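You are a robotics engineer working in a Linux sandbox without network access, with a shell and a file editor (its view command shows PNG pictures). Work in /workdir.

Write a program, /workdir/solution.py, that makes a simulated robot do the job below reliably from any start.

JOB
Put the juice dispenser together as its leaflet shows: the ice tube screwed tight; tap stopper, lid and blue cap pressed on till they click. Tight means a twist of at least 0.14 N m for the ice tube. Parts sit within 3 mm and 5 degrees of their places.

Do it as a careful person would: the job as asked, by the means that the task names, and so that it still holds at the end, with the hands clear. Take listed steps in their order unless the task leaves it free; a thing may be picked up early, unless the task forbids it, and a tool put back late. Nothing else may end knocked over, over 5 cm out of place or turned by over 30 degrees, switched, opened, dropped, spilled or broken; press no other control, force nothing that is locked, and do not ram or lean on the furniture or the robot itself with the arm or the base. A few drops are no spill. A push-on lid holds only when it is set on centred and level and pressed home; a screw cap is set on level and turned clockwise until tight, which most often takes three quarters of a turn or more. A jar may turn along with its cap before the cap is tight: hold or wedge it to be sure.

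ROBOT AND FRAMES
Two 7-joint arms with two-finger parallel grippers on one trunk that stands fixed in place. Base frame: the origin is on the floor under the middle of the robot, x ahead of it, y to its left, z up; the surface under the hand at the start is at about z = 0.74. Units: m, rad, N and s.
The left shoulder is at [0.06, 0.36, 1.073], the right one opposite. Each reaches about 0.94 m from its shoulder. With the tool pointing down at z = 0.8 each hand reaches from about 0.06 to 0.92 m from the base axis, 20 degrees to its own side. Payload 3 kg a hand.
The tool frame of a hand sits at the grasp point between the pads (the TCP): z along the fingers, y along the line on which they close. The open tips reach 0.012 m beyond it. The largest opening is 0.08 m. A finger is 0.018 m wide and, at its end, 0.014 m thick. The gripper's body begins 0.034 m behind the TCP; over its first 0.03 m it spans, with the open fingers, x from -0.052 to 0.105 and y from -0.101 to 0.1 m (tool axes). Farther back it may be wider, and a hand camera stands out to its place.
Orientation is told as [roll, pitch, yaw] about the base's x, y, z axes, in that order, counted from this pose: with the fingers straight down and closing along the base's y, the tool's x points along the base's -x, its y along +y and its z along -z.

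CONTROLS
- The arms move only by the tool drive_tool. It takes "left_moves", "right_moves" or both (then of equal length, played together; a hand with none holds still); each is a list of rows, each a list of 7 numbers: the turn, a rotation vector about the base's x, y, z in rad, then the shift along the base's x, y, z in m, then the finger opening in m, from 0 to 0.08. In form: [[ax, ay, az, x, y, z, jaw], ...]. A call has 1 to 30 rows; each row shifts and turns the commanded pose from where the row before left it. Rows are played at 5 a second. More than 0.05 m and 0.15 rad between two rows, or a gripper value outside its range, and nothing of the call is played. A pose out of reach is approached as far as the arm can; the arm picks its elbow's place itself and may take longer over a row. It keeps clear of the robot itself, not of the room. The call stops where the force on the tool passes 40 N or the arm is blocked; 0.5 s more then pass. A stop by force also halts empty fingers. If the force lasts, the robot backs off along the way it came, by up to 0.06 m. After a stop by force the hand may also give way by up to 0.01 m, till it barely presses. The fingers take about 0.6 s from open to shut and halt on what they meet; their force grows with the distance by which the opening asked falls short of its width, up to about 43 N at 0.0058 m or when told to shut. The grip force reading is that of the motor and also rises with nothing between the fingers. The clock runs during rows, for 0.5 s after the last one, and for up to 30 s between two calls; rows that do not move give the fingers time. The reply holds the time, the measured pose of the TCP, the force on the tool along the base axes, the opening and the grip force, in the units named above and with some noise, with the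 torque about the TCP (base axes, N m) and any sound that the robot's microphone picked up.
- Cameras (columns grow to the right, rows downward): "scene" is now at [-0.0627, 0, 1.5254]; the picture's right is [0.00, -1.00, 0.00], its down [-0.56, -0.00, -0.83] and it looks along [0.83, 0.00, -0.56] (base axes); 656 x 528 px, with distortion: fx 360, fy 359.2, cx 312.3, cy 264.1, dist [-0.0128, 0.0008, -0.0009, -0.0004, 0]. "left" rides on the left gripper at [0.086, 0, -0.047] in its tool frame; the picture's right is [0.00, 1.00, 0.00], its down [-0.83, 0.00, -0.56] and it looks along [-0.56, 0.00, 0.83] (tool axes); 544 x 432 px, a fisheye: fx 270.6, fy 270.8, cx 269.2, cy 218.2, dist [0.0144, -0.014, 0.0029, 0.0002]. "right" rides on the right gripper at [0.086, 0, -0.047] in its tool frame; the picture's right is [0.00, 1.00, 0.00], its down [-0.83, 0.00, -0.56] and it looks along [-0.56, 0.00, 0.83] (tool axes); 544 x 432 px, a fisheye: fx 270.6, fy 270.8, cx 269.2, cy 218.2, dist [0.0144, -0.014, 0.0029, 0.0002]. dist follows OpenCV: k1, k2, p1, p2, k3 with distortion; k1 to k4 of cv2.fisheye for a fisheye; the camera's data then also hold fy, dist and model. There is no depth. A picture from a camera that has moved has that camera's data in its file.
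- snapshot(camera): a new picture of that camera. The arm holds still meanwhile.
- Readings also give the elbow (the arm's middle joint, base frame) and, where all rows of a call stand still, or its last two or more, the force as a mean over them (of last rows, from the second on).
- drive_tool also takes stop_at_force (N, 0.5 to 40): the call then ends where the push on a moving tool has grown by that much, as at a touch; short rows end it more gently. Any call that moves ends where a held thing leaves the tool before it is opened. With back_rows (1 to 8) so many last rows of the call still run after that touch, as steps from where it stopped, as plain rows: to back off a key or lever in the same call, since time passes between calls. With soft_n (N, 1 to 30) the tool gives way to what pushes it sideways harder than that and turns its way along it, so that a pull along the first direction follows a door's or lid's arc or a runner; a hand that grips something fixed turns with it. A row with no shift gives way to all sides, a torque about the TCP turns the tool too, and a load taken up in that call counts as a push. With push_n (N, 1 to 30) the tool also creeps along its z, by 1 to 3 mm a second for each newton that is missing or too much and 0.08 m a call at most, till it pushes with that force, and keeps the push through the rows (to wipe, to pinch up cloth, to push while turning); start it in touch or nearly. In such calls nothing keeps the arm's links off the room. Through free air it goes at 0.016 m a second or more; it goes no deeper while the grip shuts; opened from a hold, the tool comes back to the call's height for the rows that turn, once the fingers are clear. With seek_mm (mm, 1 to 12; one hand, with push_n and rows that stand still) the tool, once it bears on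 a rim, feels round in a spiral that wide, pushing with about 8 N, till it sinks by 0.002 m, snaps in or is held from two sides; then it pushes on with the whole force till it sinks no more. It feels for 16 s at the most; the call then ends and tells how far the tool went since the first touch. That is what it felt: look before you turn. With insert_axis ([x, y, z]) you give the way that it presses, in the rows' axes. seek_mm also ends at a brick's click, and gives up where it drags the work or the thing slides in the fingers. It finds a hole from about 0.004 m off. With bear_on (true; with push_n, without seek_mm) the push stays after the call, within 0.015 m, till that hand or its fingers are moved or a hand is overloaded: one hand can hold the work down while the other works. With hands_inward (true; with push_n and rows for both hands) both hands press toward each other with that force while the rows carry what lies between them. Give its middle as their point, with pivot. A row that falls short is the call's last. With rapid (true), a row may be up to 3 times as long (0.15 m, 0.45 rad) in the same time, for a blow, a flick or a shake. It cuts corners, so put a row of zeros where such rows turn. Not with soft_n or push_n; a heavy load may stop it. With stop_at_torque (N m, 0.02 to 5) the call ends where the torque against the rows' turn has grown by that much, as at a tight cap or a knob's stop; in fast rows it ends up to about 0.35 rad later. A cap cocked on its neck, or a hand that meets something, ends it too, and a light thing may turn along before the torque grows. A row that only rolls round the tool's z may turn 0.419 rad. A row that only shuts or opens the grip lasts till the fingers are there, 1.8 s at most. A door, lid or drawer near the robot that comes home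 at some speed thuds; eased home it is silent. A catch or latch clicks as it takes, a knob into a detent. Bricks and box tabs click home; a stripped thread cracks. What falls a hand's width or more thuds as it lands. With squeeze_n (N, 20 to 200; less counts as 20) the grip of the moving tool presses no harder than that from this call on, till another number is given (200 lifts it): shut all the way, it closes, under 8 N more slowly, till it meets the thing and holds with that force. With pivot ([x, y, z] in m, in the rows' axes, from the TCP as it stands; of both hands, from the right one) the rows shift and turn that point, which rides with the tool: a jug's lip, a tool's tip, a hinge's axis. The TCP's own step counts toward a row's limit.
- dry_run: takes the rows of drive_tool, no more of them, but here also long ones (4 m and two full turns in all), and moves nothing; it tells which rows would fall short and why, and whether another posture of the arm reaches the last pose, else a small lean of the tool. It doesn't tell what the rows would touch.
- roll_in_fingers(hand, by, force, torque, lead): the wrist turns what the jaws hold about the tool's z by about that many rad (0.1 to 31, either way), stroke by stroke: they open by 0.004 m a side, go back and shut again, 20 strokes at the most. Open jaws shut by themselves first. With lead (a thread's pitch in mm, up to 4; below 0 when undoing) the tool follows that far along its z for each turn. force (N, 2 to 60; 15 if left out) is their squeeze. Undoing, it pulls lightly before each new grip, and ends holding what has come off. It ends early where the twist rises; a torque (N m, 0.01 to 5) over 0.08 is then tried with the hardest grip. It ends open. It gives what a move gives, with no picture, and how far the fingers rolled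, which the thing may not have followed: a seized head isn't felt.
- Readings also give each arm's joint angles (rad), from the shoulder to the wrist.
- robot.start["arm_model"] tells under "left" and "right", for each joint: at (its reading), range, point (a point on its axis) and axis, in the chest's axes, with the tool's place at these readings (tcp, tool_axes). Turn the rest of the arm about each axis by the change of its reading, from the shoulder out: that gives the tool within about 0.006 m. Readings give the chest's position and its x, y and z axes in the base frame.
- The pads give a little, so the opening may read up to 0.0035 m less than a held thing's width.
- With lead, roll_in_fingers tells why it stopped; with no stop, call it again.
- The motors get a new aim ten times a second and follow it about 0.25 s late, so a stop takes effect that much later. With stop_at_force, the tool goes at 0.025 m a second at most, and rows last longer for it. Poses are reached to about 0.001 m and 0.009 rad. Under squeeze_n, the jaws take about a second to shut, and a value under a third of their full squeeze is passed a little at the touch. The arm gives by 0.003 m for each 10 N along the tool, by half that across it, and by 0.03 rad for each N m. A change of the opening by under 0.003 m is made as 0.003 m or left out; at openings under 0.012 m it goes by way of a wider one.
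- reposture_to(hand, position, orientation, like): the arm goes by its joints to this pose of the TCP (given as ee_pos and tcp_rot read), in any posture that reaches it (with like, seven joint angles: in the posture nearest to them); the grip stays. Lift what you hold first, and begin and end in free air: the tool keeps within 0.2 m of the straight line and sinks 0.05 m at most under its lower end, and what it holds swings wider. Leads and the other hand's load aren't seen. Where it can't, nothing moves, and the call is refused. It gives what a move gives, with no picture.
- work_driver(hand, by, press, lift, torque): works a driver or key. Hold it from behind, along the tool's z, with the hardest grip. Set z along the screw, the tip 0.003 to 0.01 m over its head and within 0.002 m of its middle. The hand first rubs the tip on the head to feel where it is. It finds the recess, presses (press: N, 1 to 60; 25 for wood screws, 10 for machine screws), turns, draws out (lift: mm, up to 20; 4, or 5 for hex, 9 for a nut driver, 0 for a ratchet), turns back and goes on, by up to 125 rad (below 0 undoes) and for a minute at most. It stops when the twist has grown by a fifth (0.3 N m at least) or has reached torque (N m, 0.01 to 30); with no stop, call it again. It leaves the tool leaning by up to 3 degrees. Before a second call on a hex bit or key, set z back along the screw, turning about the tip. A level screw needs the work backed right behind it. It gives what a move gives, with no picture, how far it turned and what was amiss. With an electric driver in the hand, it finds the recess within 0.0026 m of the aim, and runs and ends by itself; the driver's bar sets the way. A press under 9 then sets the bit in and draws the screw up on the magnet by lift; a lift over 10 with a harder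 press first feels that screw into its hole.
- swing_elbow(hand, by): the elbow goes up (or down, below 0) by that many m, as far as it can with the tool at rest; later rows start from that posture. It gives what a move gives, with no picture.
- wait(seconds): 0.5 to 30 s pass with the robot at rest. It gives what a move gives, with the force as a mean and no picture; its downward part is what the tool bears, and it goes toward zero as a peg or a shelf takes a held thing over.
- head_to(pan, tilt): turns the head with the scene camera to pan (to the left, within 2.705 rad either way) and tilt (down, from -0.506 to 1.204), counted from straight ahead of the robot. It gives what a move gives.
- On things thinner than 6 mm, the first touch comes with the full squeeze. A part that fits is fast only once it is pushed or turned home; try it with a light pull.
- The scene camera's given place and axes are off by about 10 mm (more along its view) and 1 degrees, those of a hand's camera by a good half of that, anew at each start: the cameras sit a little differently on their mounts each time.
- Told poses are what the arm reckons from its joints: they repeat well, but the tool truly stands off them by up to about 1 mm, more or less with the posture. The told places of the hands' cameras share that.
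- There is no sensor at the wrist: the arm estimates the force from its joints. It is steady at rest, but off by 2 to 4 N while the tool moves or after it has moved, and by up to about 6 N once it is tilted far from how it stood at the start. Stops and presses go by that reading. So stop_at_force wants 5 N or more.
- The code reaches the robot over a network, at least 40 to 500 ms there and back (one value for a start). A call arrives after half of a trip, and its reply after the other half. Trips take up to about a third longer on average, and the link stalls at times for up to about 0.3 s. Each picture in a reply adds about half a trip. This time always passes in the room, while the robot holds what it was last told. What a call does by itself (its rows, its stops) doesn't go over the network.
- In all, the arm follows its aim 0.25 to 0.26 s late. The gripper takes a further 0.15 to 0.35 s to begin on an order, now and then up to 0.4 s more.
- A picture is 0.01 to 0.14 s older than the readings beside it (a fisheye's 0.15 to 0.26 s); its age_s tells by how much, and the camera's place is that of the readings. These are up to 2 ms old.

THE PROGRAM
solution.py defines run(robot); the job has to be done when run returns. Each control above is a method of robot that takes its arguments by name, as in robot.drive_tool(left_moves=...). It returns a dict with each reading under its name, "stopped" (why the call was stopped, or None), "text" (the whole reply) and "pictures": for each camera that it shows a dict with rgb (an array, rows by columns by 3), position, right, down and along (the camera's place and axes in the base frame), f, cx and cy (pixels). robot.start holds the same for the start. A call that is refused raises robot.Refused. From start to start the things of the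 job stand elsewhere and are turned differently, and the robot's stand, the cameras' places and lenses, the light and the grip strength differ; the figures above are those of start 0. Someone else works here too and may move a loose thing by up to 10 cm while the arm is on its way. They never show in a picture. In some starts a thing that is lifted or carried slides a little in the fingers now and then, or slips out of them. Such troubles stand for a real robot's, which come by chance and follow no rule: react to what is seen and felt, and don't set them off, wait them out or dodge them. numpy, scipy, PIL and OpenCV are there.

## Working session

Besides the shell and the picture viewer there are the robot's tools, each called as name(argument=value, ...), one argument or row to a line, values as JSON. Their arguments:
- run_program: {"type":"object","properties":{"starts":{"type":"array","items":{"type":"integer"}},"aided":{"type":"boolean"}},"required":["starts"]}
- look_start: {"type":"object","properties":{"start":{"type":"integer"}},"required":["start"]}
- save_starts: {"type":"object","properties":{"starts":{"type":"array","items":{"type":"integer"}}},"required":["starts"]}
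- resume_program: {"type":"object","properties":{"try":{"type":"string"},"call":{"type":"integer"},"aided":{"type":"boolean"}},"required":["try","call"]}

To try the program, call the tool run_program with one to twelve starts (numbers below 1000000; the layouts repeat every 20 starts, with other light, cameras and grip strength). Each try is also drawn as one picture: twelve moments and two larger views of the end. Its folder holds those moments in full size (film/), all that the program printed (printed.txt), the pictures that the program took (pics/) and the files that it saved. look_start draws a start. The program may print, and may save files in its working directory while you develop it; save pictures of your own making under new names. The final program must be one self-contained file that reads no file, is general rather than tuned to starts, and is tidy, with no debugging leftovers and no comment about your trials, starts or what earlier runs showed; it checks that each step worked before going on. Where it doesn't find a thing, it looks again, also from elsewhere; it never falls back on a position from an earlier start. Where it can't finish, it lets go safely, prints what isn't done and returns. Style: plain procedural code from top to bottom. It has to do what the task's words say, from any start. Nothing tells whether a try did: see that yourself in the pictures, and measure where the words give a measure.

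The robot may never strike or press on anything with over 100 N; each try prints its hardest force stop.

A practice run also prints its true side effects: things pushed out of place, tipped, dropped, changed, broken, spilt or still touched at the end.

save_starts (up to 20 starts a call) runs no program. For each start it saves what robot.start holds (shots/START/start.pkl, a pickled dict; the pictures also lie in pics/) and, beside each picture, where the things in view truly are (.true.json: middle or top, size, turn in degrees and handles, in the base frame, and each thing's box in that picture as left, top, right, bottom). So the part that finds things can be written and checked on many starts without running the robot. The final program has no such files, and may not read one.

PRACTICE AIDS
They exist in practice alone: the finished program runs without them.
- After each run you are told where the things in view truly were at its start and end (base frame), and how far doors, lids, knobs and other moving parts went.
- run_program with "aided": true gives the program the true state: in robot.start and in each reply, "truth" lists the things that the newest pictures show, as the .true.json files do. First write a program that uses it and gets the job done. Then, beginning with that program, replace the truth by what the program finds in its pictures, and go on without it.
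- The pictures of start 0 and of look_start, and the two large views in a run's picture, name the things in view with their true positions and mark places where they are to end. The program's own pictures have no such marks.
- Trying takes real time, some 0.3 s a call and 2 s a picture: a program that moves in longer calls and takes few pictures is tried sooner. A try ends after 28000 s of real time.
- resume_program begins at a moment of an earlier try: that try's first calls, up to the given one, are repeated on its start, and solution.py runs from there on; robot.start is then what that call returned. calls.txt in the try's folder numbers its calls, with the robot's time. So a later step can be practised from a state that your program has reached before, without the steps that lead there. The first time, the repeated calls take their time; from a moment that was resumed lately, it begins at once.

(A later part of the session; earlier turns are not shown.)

run_program(
  starts=[2024,2025,2026,2027,2028,2029,2030,2031,2032,2033,2034,2035],
)

```text
start 2024: the program ran to its end; ended at 461 s after 238 calls; force stops 0; side effects: none; picture: runs/053_start2024/film.png
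truly, at the start (base frame, m): dispenser stand middle [0.445, 0.05, 0.808], turned 64.0 degrees; drip cup middle [0.403, -0.154, 0.754], turned -92.0 degrees; drip grid middle [0.403, -0.249, 0.773], turned -92.0 degrees; dispenser tank middle [0.522, 0.366, 0.811], turned -92.0 degrees; tap stopper middle [0.472, -0.216, 0.759], turned -92.0 degrees; ice tube middle [0.581, 0.244, 0.828], turned -92.0 degrees; dispenser lid middle [0.561, -0.176, 0.759], turned -92.0 degrees; ice tube cap middle [0.519, -0.298, 0.753], turned -92.0 degrees; dispenser leaflet middle [0.771, 0.14, 0.873], turned -92.0 degrees; dispenser parts tray middle [0.492, -0.222, 0.754], turned -92.0 degrees; dispenser tank tray middle [0.499, 0.327, 0.747], turned -92.0 degrees; ripe mango bottle middle [0.585, -0.61, 0.814], turned -40.0 degrees; green mango bottle middle [0.585, -0.695, 0.814], turned -15.0 degrees
truly, at the end (base frame, m): dispenser stand middle [0.465, 0.049, 0.808], turned -67.0 degrees; drip cup middle [0.41, 0.025, 0.762], turned -10.0 degrees; drip grid middle [0.409, 0.025, 0.771], turned 165.0 degrees; dispenser tank middle [0.477, 0.054, 0.912], turned -66.0 degrees; tap stopper middle [0.41, 0.024, 0.882], turned -55.0 degrees; ice tube middle [0.498, 0.064, 0.934], turned -90.0 degrees; dispenser lid middle [0.498, 0.064, 0.986], turned -58.0 degrees; ice tube cap middle [0.498, 0.064, 1.016], turned -95.0 degrees; dispenser tank tray middle [0.499, 0.327, 0.747], turned -92.0 degrees; dispenser parts tray middle [0.492, -0.222, 0.754], turned -92.0 degrees; ripe mango bottle middle [0.585, -0.61, 0.814], turned -40.0 degrees
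The dispenser is put together.

start 2025: the program ran to its end; ended at 619 s after 304 calls; force stops 1, the hardest at 40 N; side effects: none; picture: runs/053_start2025/film.png
truly, at the start (base frame, m): dispenser stand middle [0.413, 0.262, 0.808], turned 140.0 degrees; drip cup middle [0.35, 0.055, 0.754], turned -92.0 degrees; drip grid middle [0.349, -0.04, 0.773], turned -92.0 degrees; dispenser tank middle [0.454, 0.586, 0.811], turned -96.0 degrees; tap stopper middle [0.419, -0.008, 0.759], turned -92.0 degrees; ice tube middle [0.505, 0.46, 0.828], turned -96.0 degrees; dispenser lid middle [0.508, 0.033, 0.759], turned -92.0 degrees; ice tube cap middle [0.466, -0.089, 0.753], turned -92.0 degrees; dispenser leaflet middle [0.729, 0.249, 0.873], turned -93.0 degrees; dispenser parts tray middle [0.438, -0.013, 0.754], turned -92.0 degrees; dispenser tank tray middle [0.429, 0.548, 0.747], turned -96.0 degrees
truly, at the end (base frame, m): dispenser stand middle [0.478, 0.264, 0.808], turned -73.0 degrees; drip cup middle [0.419, 0.248, 0.762], turned -70.0 degrees; drip grid middle [0.419, 0.247, 0.771], turned -41.0 degrees; dispenser tank middle [0.491, 0.267, 0.912], turned -74.0 degrees; tap stopper middle [0.42, 0.248, 0.882], turned -100.0 degrees; ice tube middle [0.513, 0.274, 0.934], turned -101.0 degrees; dispenser lid middle [0.513, 0.274, 0.986], turned -59.0 degrees; ice tube cap middle [0.513, 0.274, 1.016], turned -81.0 degrees; ripe mango bottle middle [0.535, -0.41, 0.814], turned -40.0 degrees; green mango bottle middle [0.535, -0.495, 0.814], turned -15.0 degrees; dispenser tank tray middle [0.429, 0.548, 0.747], turned -96.0 degrees; mango milk bottle middle [0.535, -0.58, 0.814], turned 60.0 degrees; green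 mango bottle middle [0.695, -0.41, 0.814], turned 10.0 degrees; mango milk bottle middle [0.695, -0.495, 0.814], turned 35.0 degrees
Trouble: the left hand was stopped: stopped in row 1 (left hand): the held thing left the tool; the commanded pose is now the measured one
The dispenser is put together.

start 2026: the program ran to its end; ended at 668 s after 290 calls; force stops 0; side effects: none; picture: runs/053_start2026/film.png
truly, at the start (base frame, m): dispenser stand middle [0.438, 0.098, 0.808], turned -109.0 degrees; drip cup middle [0.405, -0.097, 0.754], turned -90.0 degrees; drip grid middle [0.406, -0.192, 0.773], turned -90.0 degrees; dispenser tank middle [0.519, 0.394, 0.811], turned -93.0 degrees; tap stopper middle [0.474, -0.158, 0.759], turned -90.0 degrees; ice tube middle [0.575, 0.271, 0.828], turned -93.0 degrees; dispenser lid middle [0.562, -0.115, 0.759], turned -90.0 degrees; ice tube cap middle [0.524, -0.238, 0.753], turned -90.0 degrees; dispenser leaflet middle [0.774, 0.058, 0.873], turned -90.0 degrees; dispenser parts tray middle [0.494, -0.163, 0.754], turned -90.0 degrees; ripe mango bottle middle [0.585, -0.56, 0.814], turned -40.0 degrees; dispenser tank tray middle [0.495, 0.355, 0.747], turned -93.0 degrees; green mango bottle middle [0.745, -0.56, 0.814], turned 10.0 degrees
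truly, at the end (base frame, m): dispenser stand middle [0.501, 0.085, 0.808], turned -76.0 degrees; drip cup middle [0.442, 0.07, 0.762], turned -31.0 degrees; drip grid middle [0.443, 0.069, 0.771], turned -2.0 degrees; dispenser tank middle [0.513, 0.088, 0.912], turned -75.0 degrees; tap stopper middle [0.441, 0.069, 0.882], turned -62.0 degrees; ice tube middle [0.535, 0.094, 0.934], turned -92.0 degrees; dispenser lid middle [0.535, 0.094, 0.986], turned -66.0 degrees; ice tube cap middle [0.535, 0.094, 1.016], turned -92.0 degrees; dispenser tank tray middle [0.495, 0.355, 0.747], turned -93.0 degrees; ripe mango bottle middle [0.585, -0.56, 0.814], turned -40.0 degrees; dispenser parts tray middle [0.494, -0.163, 0.754], turned -90.0 degrees; green mango bottle middle [0.585, -0.645, 0.814], turned -15.0 degrees
Trouble: the cup lay where no hand could get round it
Trouble: the hand touched something on its way to the cup
The dispenser is put together.

start 2027: the program ran to its end; ended at 507 s after 262 calls; force stops 0; side effects: none; picture: runs/053_start2027/film.png
truly, at the start (base frame, m): dispenser stand middle [0.462, 0.162, 0.808], turned -93.0 degrees; drip cup middle [0.358, -0.021, 0.754], turned -90.0 degrees; drip grid middle [0.36, -0.116, 0.773], turned -90.0 degrees; dispenser tank middle [0.468, 0.435, 0.811], turned -93.0 degrees; tap stopper middle [0.428, -0.081, 0.759], turned -90.0 degrees; ice tube middle [0.525, 0.312, 0.828], turned -93.0 degrees; dispenser lid middle [0.516, -0.038, 0.759], turned -90.0 degrees; ice tube cap middle [0.478, -0.161, 0.753], turned -90.0 degrees; dispenser tank tray middle [0.444, 0.396, 0.747], turned -93.0 degrees; dispenser leaflet middle [0.74, 0.129, 0.873], turned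 -99.0 degrees; green mango bottle middle [0.695, -0.51, 0.814], turned 10.0 degrees; ripe mango bottle middle [0.535, -0.51, 0.814], turned -40.0 degrees; dispenser parts tray middle [0.448, -0.086, 0.754], turned -90.0 degrees
truly, at the end (base frame, m): dispenser stand middle [0.449, 0.152, 0.808], turned -73.0 degrees; drip cup middle [0.391, 0.132, 0.762], turned -37.0 degrees; drip grid middle [0.392, 0.132, 0.771], turned -12.0 degrees; dispenser tank middle [0.462, 0.155, 0.912], turned -75.0 degrees; tap stopper middle [0.39, 0.136, 0.882], turned -62.0 degrees; ice tube middle [0.484, 0.162, 0.934], turned -129.0 degrees; dispenser lid middle [0.484, 0.162, 0.986], turned -54.0 degrees; ice tube cap middle [0.484, 0.162, 1.016], turned -84.0 degrees; ripe mango bottle middle [0.535, -0.51, 0.814], turned -40.0 degrees; dispenser tank tray middle [0.444, 0.396, 0.747], turned -93.0 degrees; green mango bottle middle [0.535, -0.595, 0.814], turned -15.0 degrees; green mango bottle middle [0.695, -0.51, 0.814], turned 10.0 degrees; mango milk bottle middle [0.535, -0.68, 0.814], turned 60.0 degrees
Trouble: the fingers did not close on the cup
The dispenser is put together.

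start 2028: the program ran to its end; ended at 406 s after 219 calls; force stops 0; side effects: none; picture: runs/053_start2028/film.png
truly, at the start (base frame, m): dispenser stand middle [0.681, 0.126, 0.808], turned -78.0 degrees; drip cup middle [0.605, -0.085, 0.754], turned -90.0 degrees; drip grid middle [0.607, -0.18, 0.773], turned -90.0 degrees; dispenser tank middle [0.719, 0.436, 0.811], turned -90.0 degrees; tap stopper middle [0.675, -0.145, 0.759], turned -90.0 degrees; ice tube middle [0.782, 0.316, 0.828], turned -90.0 degrees; dispenser lid middle [0.763, -0.102, 0.759], turned -90.0 degrees; ice tube cap middle [0.725, -0.225, 0.753], turned -90.0 degrees; dispenser parts tray middle [0.695, -0.15, 0.754], turned -90.0 degrees; dispenser tank tray middle [0.697, 0.396, 0.747], turned -90.0 degrees; ripe mango bottle middle [0.785, -0.56, 0.814], turned -40.0 degrees; dispenser leaflet middle [0.986, 0.098, 0.873], turned -82.0 degrees
truly, at the end (base frame, m): dispenser stand middle [0.681, 0.126, 0.808], turned -78.0 degrees; drip cup middle [0.622, 0.114, 0.762], turned -76.0 degrees; drip grid middle [0.622, 0.115, 0.771], turned -87.0 degrees; dispenser tank middle [0.694, 0.13, 0.912], turned -78.0 degrees; tap stopper middle [0.621, 0.115, 0.882], turned -88.0 degrees; ice tube middle [0.716, 0.134, 0.934], turned -86.0 degrees; dispenser lid middle [0.716, 0.134, 0.986], turned -63.0 degrees; ice tube cap middle [0.716, 0.134, 1.016], turned -108.0 degrees
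The dispenser is put together.

start 2029: the program ran to its end; ended at 474 s after 235 calls; force stops 0; side effects: none; picture: runs/053_start2029/film.png
truly, at the start (base frame, m): dispenser stand middle [0.46, 0.165, 0.808], turned 88.0 degrees; drip cup middle [0.41, -0.039, 0.754], turned -94.0 degrees; drip grid middle [0.406, -0.134, 0.773], turned -94.0 degrees; dispenser tank middle [0.501, 0.484, 0.811], turned -86.0 degrees; tap stopper middle [0.476, -0.104, 0.759], turned -94.0 degrees; ice tube middle [0.572, 0.369, 0.828], turned -86.0 degrees; dispenser lid middle [0.566, -0.066, 0.759], turned -94.0 degrees; ice tube cap middle [0.521, -0.187, 0.753], turned -94.0 degrees; dispenser parts tray middle [0.495, -0.11, 0.754], turned -94.0 degrees; dispenser leaflet middle [0.797, 0.166, 0.873], turned -94.0 degrees; ripe mango bottle middle [0.585, -0.51, 0.814], turned -40.0 degrees
truly, at the end (base frame, m): dispenser stand middle [0.466, 0.167, 0.808], turned -65.0 degrees; drip cup middle [0.41, 0.14, 0.762], turned -60.0 degrees; drip grid middle [0.41, 0.139, 0.771], turned -12.0 degrees; dispenser tank middle [0.477, 0.173, 0.912], turned -66.0 degrees; tap stopper middle [0.41, 0.142, 0.882], turned -70.0 degrees; ice tube middle [0.499, 0.182, 0.934], turned -88.0 degrees; dispenser lid middle [0.499, 0.182, 0.986], turned -53.0 degrees; ice tube cap middle [0.499, 0.182, 1.016], turned -94.0 degrees; ripe mango bottle middle [0.585, -0.51, 0.814], turned -40.0 degrees; dispenser tank tray middle [0.482, 0.443, 0.747], turned -86.0 degrees; green mango bottle middle [0.585, -0.595, 0.814], turned -15.0 degrees
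The dispenser is put together.

start 2030: the program ran to its end; ended at 539 s after 247 calls; force stops 0; side effects: none; picture: runs/053_start2030/film.png
truly, at the start (base frame, m): dispenser stand middle [0.394, 0.263, 0.808], turned -54.0 degrees; drip cup middle [0.348, 0.045, 0.754], turned -92.0 degrees; drip grid middle [0.347, -0.05, 0.773], turned -92.0 degrees; dispenser tank middle [0.466, 0.567, 0.811], turned -94.0 degrees; tap stopper middle [0.416, -0.018, 0.759], turned -92.0 degrees; ice tube middle [0.521, 0.443, 0.828], turned -94.0 degrees; dispenser lid middle [0.506, 0.022, 0.759], turned -92.0 degrees; ice tube cap middle [0.463, -0.099, 0.753], turned -92.0 degrees; dispenser parts tray middle [0.436, -0.023, 0.754], turned -92.0 degrees; dispenser tank tray middle [0.442, 0.529, 0.747], turned -94.0 degrees; dispenser leaflet middle [0.745, 0.233, 0.873], turned -83.0 degrees
truly, at the end (base frame, m): dispenser stand middle [0.489, 0.265, 0.808], turned -55.0 degrees; drip cup middle [0.44, 0.229, 0.762], turned -45.0 degrees; drip grid middle [0.44, 0.229, 0.771], turned -23.0 degrees; dispenser tank middle [0.5, 0.272, 0.912], turned -54.0 degrees; tap stopper middle [0.44, 0.229, 0.882], turned -79.0 degrees; ice tube middle [0.518, 0.286, 0.934], turned -143.0 degrees; dispenser lid middle [0.518, 0.286, 0.986], turned -58.0 degrees; ice tube cap middle [0.518, 0.286, 1.016], turned -80.0 degrees; ripe mango bottle middle [0.535, -0.41, 0.814], turned -40.0 degrees; green mango bottle middle [0.535, -0.495, 0.814], turned -15.0 degrees; dispenser tank tray middle [0.442, 0.529, 0.747], turned -94.0 degrees; mango milk bottle middle [0.535, -0.58, 0.814], turned 60.0 degrees; green mango bottle middle [0.695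, -0.41, 0.814], turned 10.0 degrees; mango milk bottle middle [0.695, -0.495, 0.814], turned 35.0 degrees
The dispenser is put together.

start 2031: the program ran to its end; ended at 453 s after 236 calls; force stops 0; side effects: none; picture: runs/053_start2031/film.png
truly, at the start (base frame, m): dispenser stand middle [0.461, 0.173, 0.808], turned 78.0 degrees; drip cup middle [0.356, -0.069, 0.754], turned -89.0 degrees; drip grid middle [0.36, -0.164, 0.773], turned -89.0 degrees; dispenser tank middle [0.474, 0.526, 0.811], turned -90.0 degrees; tap stopper middle [0.428, -0.127, 0.759], turned -89.0 degrees; ice tube middle [0.538, 0.406, 0.828], turned -90.0 degrees; dispenser lid middle [0.515, -0.082, 0.759], turned -89.0 degrees; ice tube cap middle [0.479, -0.206, 0.753], turned -89.0 degrees; dispenser leaflet middle [0.73, 0.114, 0.873], turned -90.0 degrees; dispenser parts tray middle [0.448, -0.132, 0.754], turned -89.0 degrees; ripe mango bottle middle [0.535, -0.51, 0.814], turned -40.0 degrees
truly, at the end (base frame, m): dispenser stand middle [0.464, 0.173, 0.808], turned -70.0 degrees; drip cup middle [0.408, 0.151, 0.762], turned -34.0 degrees; drip grid middle [0.408, 0.151, 0.771], turned -3.0 degrees; dispenser tank middle [0.476, 0.178, 0.912], turned -72.0 degrees; tap stopper middle [0.406, 0.154, 0.882], turned -62.0 degrees; ice tube middle [0.498, 0.185, 0.934], turned -100.0 degrees; dispenser lid middle [0.498, 0.185, 0.986], turned -49.0 degrees; ice tube cap middle [0.498, 0.185, 1.016], turned -87.0 degrees; ripe mango bottle middle [0.535, -0.51, 0.814], turned -40.0 degrees; dispenser tank tray middle [0.453, 0.486, 0.747], turned -90.0 degrees; green mango bottle middle [0.535, -0.595, 0.814], turned -15.0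 degrees; dispenser parts tray middle [0.448, -0.132, 0.754], turned -89.0 degrees; green mango bottle middle [0.695, -0.51, 0.814], turned 10.0 degrees; mango milk bottle middle [0.535, -0.68, 0.814], turned 60.0 degrees
The dispenser is put together.

start 2032: the program ran to its end; ended at 468 s after 236 calls; force stops 0; side effects: none; picture: runs/053_start2032/film.png
truly, at the start (base frame, m): dispenser stand middle [0.507, 0.165, 0.808], turned 169.0 degrees; drip cup middle [0.357, -0.045, 0.754], turned -88.0 degrees; drip grid middle [0.362, -0.14, 0.773], turned -88.0 degrees; dispenser tank middle [0.448, 0.466, 0.811], turned -87.0 degrees; tap stopper middle [0.429, -0.103, 0.759], turned -88.0 degrees; ice tube middle [0.517, 0.349, 0.828], turned -87.0 degrees; dispenser lid middle [0.516, -0.057, 0.759], turned -88.0 degrees; ice tube cap middle [0.481, -0.181, 0.753], turned -88.0 degrees; dispenser leaflet middle [0.754, 0.196, 0.873], turned -95.0 degrees; green mango bottle middle [0.695, -0.51, 0.814], turned 10.0 degrees; dispenser tank tray middle [0.428, 0.425, 0.747], turned -87.0 degrees; ripe mango bottle middle [0.535, -0.51, 0.814], turned -40.0 degrees; dispenser parts tray middle [0.449, -0.107, 0.754], turned -88.0 degrees
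truly, at the end (base frame, m): dispenser stand middle [0.497, 0.159, 0.808], turned -72.0 degrees; drip cup middle [0.438, 0.141, 0.762], turned -49.0 degrees; drip grid middle [0.438, 0.141, 0.771], turned -7.0 degrees; dispenser tank middle [0.509, 0.163, 0.912], turned -72.0 degrees; tap stopper middle [0.438, 0.141, 0.882], turned -55.0 degrees; ice tube middle [0.531, 0.171, 0.934], turned -75.0 degrees; dispenser lid middle [0.531, 0.171, 0.986], turned -53.0 degrees; ice tube cap middle [0.531, 0.171, 1.016], turned -93.0 degrees; ripe mango bottle middle [0.535, -0.51, 0.814], turned -40.0 degrees; dispenser tank tray middle [0.428, 0.425, 0.747], turned -87.0 degrees; green mango bottle middle [0.535, -0.595, 0.814], turned -15.0 degrees; green mango bottle middle [0.695, -0.51, 0.814], turned 10.0 degrees; mango milk bottle middle [0.535, -0.68, 0.814], turned 60.0 degrees
The dispenser is put together.

start 2033: the program ran to its end; ended at 609 s after 259 calls; force stops 0; side effects: none; picture: runs/053_start2033/film.png
truly, at the start (base frame, m): dispenser stand middle [0.57, 0.211, 0.808], turned -95.0 degrees; drip cup middle [0.459, -0.013, 0.754], turned -94.0 degrees; drip grid middle [0.454, -0.108, 0.773], turned -94.0 degrees; dispenser tank middle [0.562, 0.562, 0.811], turned -86.0 degrees; tap stopper middle [0.524, -0.078, 0.759], turned -94.0 degrees; ice tube middle [0.633, 0.447, 0.828], turned -86.0 degrees; dispenser lid middle [0.615, -0.041, 0.759], turned -94.0 degrees; ice tube cap middle [0.569, -0.161, 0.753], turned -94.0 degrees; dispenser parts tray middle [0.544, -0.084, 0.754], turned -94.0 degrees; dispenser leaflet middle [0.859, 0.205, 0.873], turned -84.0 degrees; dispenser tank tray middle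 [0.543, 0.521, 0.747], turned -86.0 degrees
truly, at the end (base frame, m): dispenser stand middle [0.558, 0.213, 0.808], turned -71.0 degrees; drip cup middle [0.499, 0.193, 0.762], turned -66.0 degrees; drip grid middle [0.498, 0.193, 0.771], turned -43.0 degrees; dispenser tank middle [0.57, 0.217, 0.912], turned -72.0 degrees; tap stopper middle [0.5, 0.195, 0.882], turned -86.0 degrees; ice tube middle [0.592, 0.225, 0.934], turned -96.0 degrees; dispenser lid middle [0.592, 0.225, 0.986], turned -64.0 degrees; ice tube cap middle [0.592, 0.225, 1.016], turned -87.0 degrees; ripe mango bottle middle [0.635, -0.46, 0.814], turned -40.0 degrees; dispenser tank tray middle [0.543, 0.521, 0.747], turned -86.0 degrees; green mango bottle middle [0.635, -0.545, 0.814], turned -15.0 degrees
Trouble: the right hand was stopped: stopped in row 2 (right hand): the held thing left the tool; the commanded pose is now the measured one
The dispenser is put together.

start 2034: the program ran to its end; ended at 442 s after 236 calls; force stops 0; side effects: none; picture: runs/053_start2034/film.png
truly, at the start (base frame, m): dispenser stand middle [0.409, 0.215, 0.808], turned 41.0 degrees; drip cup middle [0.355, 0.015, 0.754], turned -90.0 degrees; drip grid middle [0.357, -0.08, 0.773], turned -90.0 degrees; dispenser tank middle [0.467, 0.52, 0.811], turned -90.0 degrees; tap stopper middle [0.425, -0.045, 0.759], turned -90.0 degrees; ice tube middle [0.53, 0.4, 0.828], turned -90.0 degrees; dispenser lid middle [0.513, -0.002, 0.759], turned -90.0 degrees; ice tube cap middle [0.475, -0.125, 0.753], turned -90.0 degrees; dispenser parts tray middle [0.445, -0.05, 0.754], turned -90.0 degrees; dispenser leaflet middle [0.742, 0.268, 0.873], turned -83.0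 degrees; dispenser tank tray middle [0.445, 0.48, 0.747], turned -90.0 degrees; ripe mango bottle middle [0.535, -0.46, 0.814], turned -40.0 degrees
truly, at the end (base frame, m): dispenser stand middle [0.463, 0.218, 0.808], turned -64.0 degrees; drip cup middle [0.407, 0.191, 0.762], turned -58.0 degrees; drip grid middle [0.407, 0.191, 0.771], turned -17.0 degrees; dispenser tank middle [0.474, 0.224, 0.912], turned -65.0 degrees; tap stopper middle [0.407, 0.192, 0.882], turned -64.0 degrees; ice tube middle [0.495, 0.234, 0.934], turned -108.0 degrees; dispenser lid middle [0.495, 0.234, 0.986], turned -55.0 degrees; ice tube cap middle [0.495, 0.234, 1.016], turned -85.0 degrees; ripe mango bottle middle [0.535, -0.46, 0.814], turned -40.0 degrees; green mango bottle middle [0.535, -0.545, 0.814], turned -15.0 degrees; dispenser tank tray middle [0.445, 0.48, 0.747], turned -90.0 degrees; mango milk bottle middle [0.535, -0.63, 0.814], turned 60.0 degrees; green mango bottle middle [0.695, -0.46, 0.814], turned 10.0 degrees; mango milk bottle middle [0.695, -0.545, 0.814], turned 35.0 degrees
Trouble: it found no way there; nothing moved
The dispenser is put together.

start 2035: the program ran to its end; ended at 29 s after 20 calls; force stops 0; side effects: none; picture: runs/053_start2035/film.png
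truly, at the start (base frame, m): dispenser stand middle [0.528, 0.205, 0.808], turned -129.0 degrees; drip cup middle [0.402, 0.009, 0.754], turned -92.0 degrees; drip grid middle [0.4, -0.086, 0.773], turned -92.0 degrees; dispenser tank middle [0.488, 0.54, 0.811], turned -88.0 degrees; tap stopper middle [0.469, -0.053, 0.759], turned -92.0 degrees; ice tube middle [0.556, 0.422, 0.828], turned -88.0 degrees; dispenser lid middle [0.559, -0.014, 0.759], turned -92.0 degrees; ice tube cap middle [0.516, -0.135, 0.753], turned -92.0 degrees; dispenser parts tray middle [0.489, -0.059, 0.754], turned -92.0 degrees; dispenser tank tray middle [0.468, 0.499, 0.747], turned -88.0 degrees; dispenser leaflet middle [0.799, 0.185, 0.873], turned -90.0 degrees; ripe mango bottle middle [0.585, -0.46, 0.814], turned -40.0 degrees
truly, at the end (base frame, m): dispenser stand middle [0.528, 0.205, 0.808], turned -129.0 degrees; drip cup middle [0.402, 0.009, 0.754], turned -92.0 degrees; drip grid middle [0.4, -0.086, 0.773], turned -92.0 degrees; dispenser tank middle [0.488, 0.54, 0.811], turned -88.0 degrees; tap stopper middle [0.469, -0.053, 0.759], turned -92.0 degrees; ice tube middle [0.556, 0.422, 0.828], turned -88.0 degrees; dispenser lid middle [0.559, -0.014, 0.759], turned -92.0 degrees; ice tube cap middle [0.516, -0.135, 0.753], turned -92.0 degrees; ripe mango bottle middle [0.585, -0.46, 0.814], turned -40.0 degrees; green mango bottle middle [0.585, -0.545, 0.814], turned -15.0 degrees; dispenser tank tray middle [0.468, 0.499, 0.747], turned -88.0 degrees; mango milk bottle middle [0.585, -0.63, 0.814], turned 60.0 degrees
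Trouble: the two trays are nowhere to be seen
Not done: cup, grid, tank, stopper, tube, lid, cap.
```

View /workdir/runs/053_start2035/film.png

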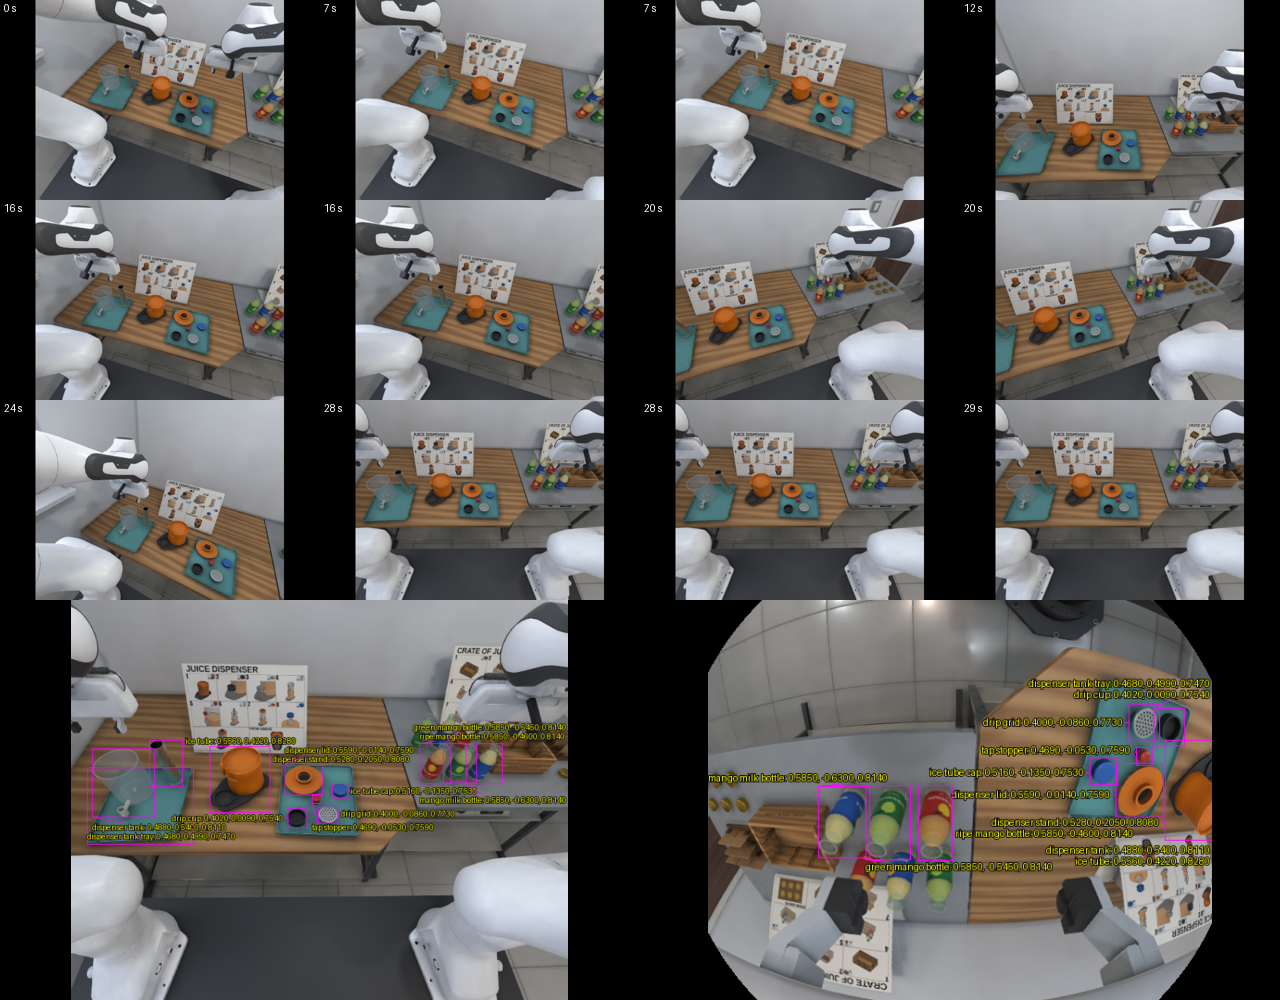

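```bash
cd /workdir && ls runs/053_start2035 runs/053_start2035/pics && cat runs/053_start2035/calls.txt | cut -c1-200 && ls src dev && wc -l src/* && grep -n "trays" solution.py
```

```text
runs/053_start2035:
calls.txt
film
film.png
pics
printed.txt
solution.py

runs/053_start2035/pics:
000_left.json
000_left.png
000_right.json
000_right.png
000_scene.json
000_scene.png
009_scene.json
009_scene.png
012_scene.json
012_scene.png
015_scene.json
015_scene.png
018_scene.json
018_scene.png
021_scene.json
021_scene.png
1 1.8 s drive_tool
2 2.9 s reposture_to
3 4.1 s drive_tool
4 7.4 s drive_tool
5 8.6 s reposture_to
6 10.3 s head_to
7 11.8 s wait
8 12.3 s snapshot
9 14.2 s head_to
10 15.7 s wait
11 16.1 s snapshot
12 18.2 s head_to
13 19.8 s wait
14 20.2 s snapshot
15 22.4 s head_to
16 23.9 s wait
17 24.3 s snapshot
18 26.4 s head_to
19 27.8 s wait
20 28.3 s snapshot
dev:
a.png
aided.py
b.png
ba.py
base.py
c.png
cal.pkl
cams.py
d.png
ev.py
ev2.py
final.py
fk.py
geo.py
ik.py
lab1.py
lab2.py
lab3.py
lab4.py
lab5.py
log.py
mk.sh
mk3.sh
mk4.sh
mv.sh
o1.txt
o2.txt
off.py
ortho.py
ov.py
shapes.py
sheet.py
sheet0.png
sheet1.png
sheet2.png
sheet3.png
shp.py
side.py
solution_038.py
solution_052.py
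st.py
sub.py
t1.py
t10.py
t11.py
t12.py
t13.py
t14.py
t15.py
t16.py
t17.py
t18.py
t19.py
t2.py
t20.py
t21.py
t22.py
t23.py
t24.py
t25.py
t26.py
t27.py
t28.py
t29.py
t3.py
t30.py
t4.py
t5.py
t6.py
t7.py
t8.py
t9.py
t_survey.py
tab.py
tr.sh
unused.py
view.py
vis.py

src:
10_head.py
20_vision.py
30_motion.py
40_find.py
50_job.py
  175 src/10_head.py
  319 src/20_vision.py
  282 src/30_motion.py
  288 src/40_find.py
  551 src/50_job.py
 1615 total
477:def find_trays(view):
478:    """The poses of the teal trays in a picture, from left to right."""
486:    trays = []
492:            trays.append((position, turned(bearing(long * np.sign(long[0])) * UP)))
493:    return sorted(trays, key=lambda pose: -pose[0][1])
589:    on_trays = [(abs((points - known[tray][0]) @ known[tray][1])[..., :2] < (0.145, 0.125)).all(-1)
591:    return table[hand] + 4 * MM * np.any(on_trays, axis=0)
856:def middle_of_trays():
860:def survey_trays(robot):
861:    """Finds both trays with the head's camera, with the arms out of its sight."""
866:        trays = find_trays(look(robot, "scene"))
867:        if len(trays) == 2:
868:            known["tank tray"], known["parts tray"] = trays
870:    raise RuntimeError("the two trays are nowhere to be seen")
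875:    middle, tray = middle_of_trays(), known["tank tray"][0]
1033:    for place, swing in ((last, 0), (seat, 0), (last, 45), (middle_of_trays(), 0), (tray, 0), (tray, -45)):
1108:    """Sets the stand between the trays with its tap side toward the robot, where both hands can work at it.
1114:        middle, gap = position + 35 * MM * ahead, middle_of_trays()
1582:    survey_trays(robot)
```

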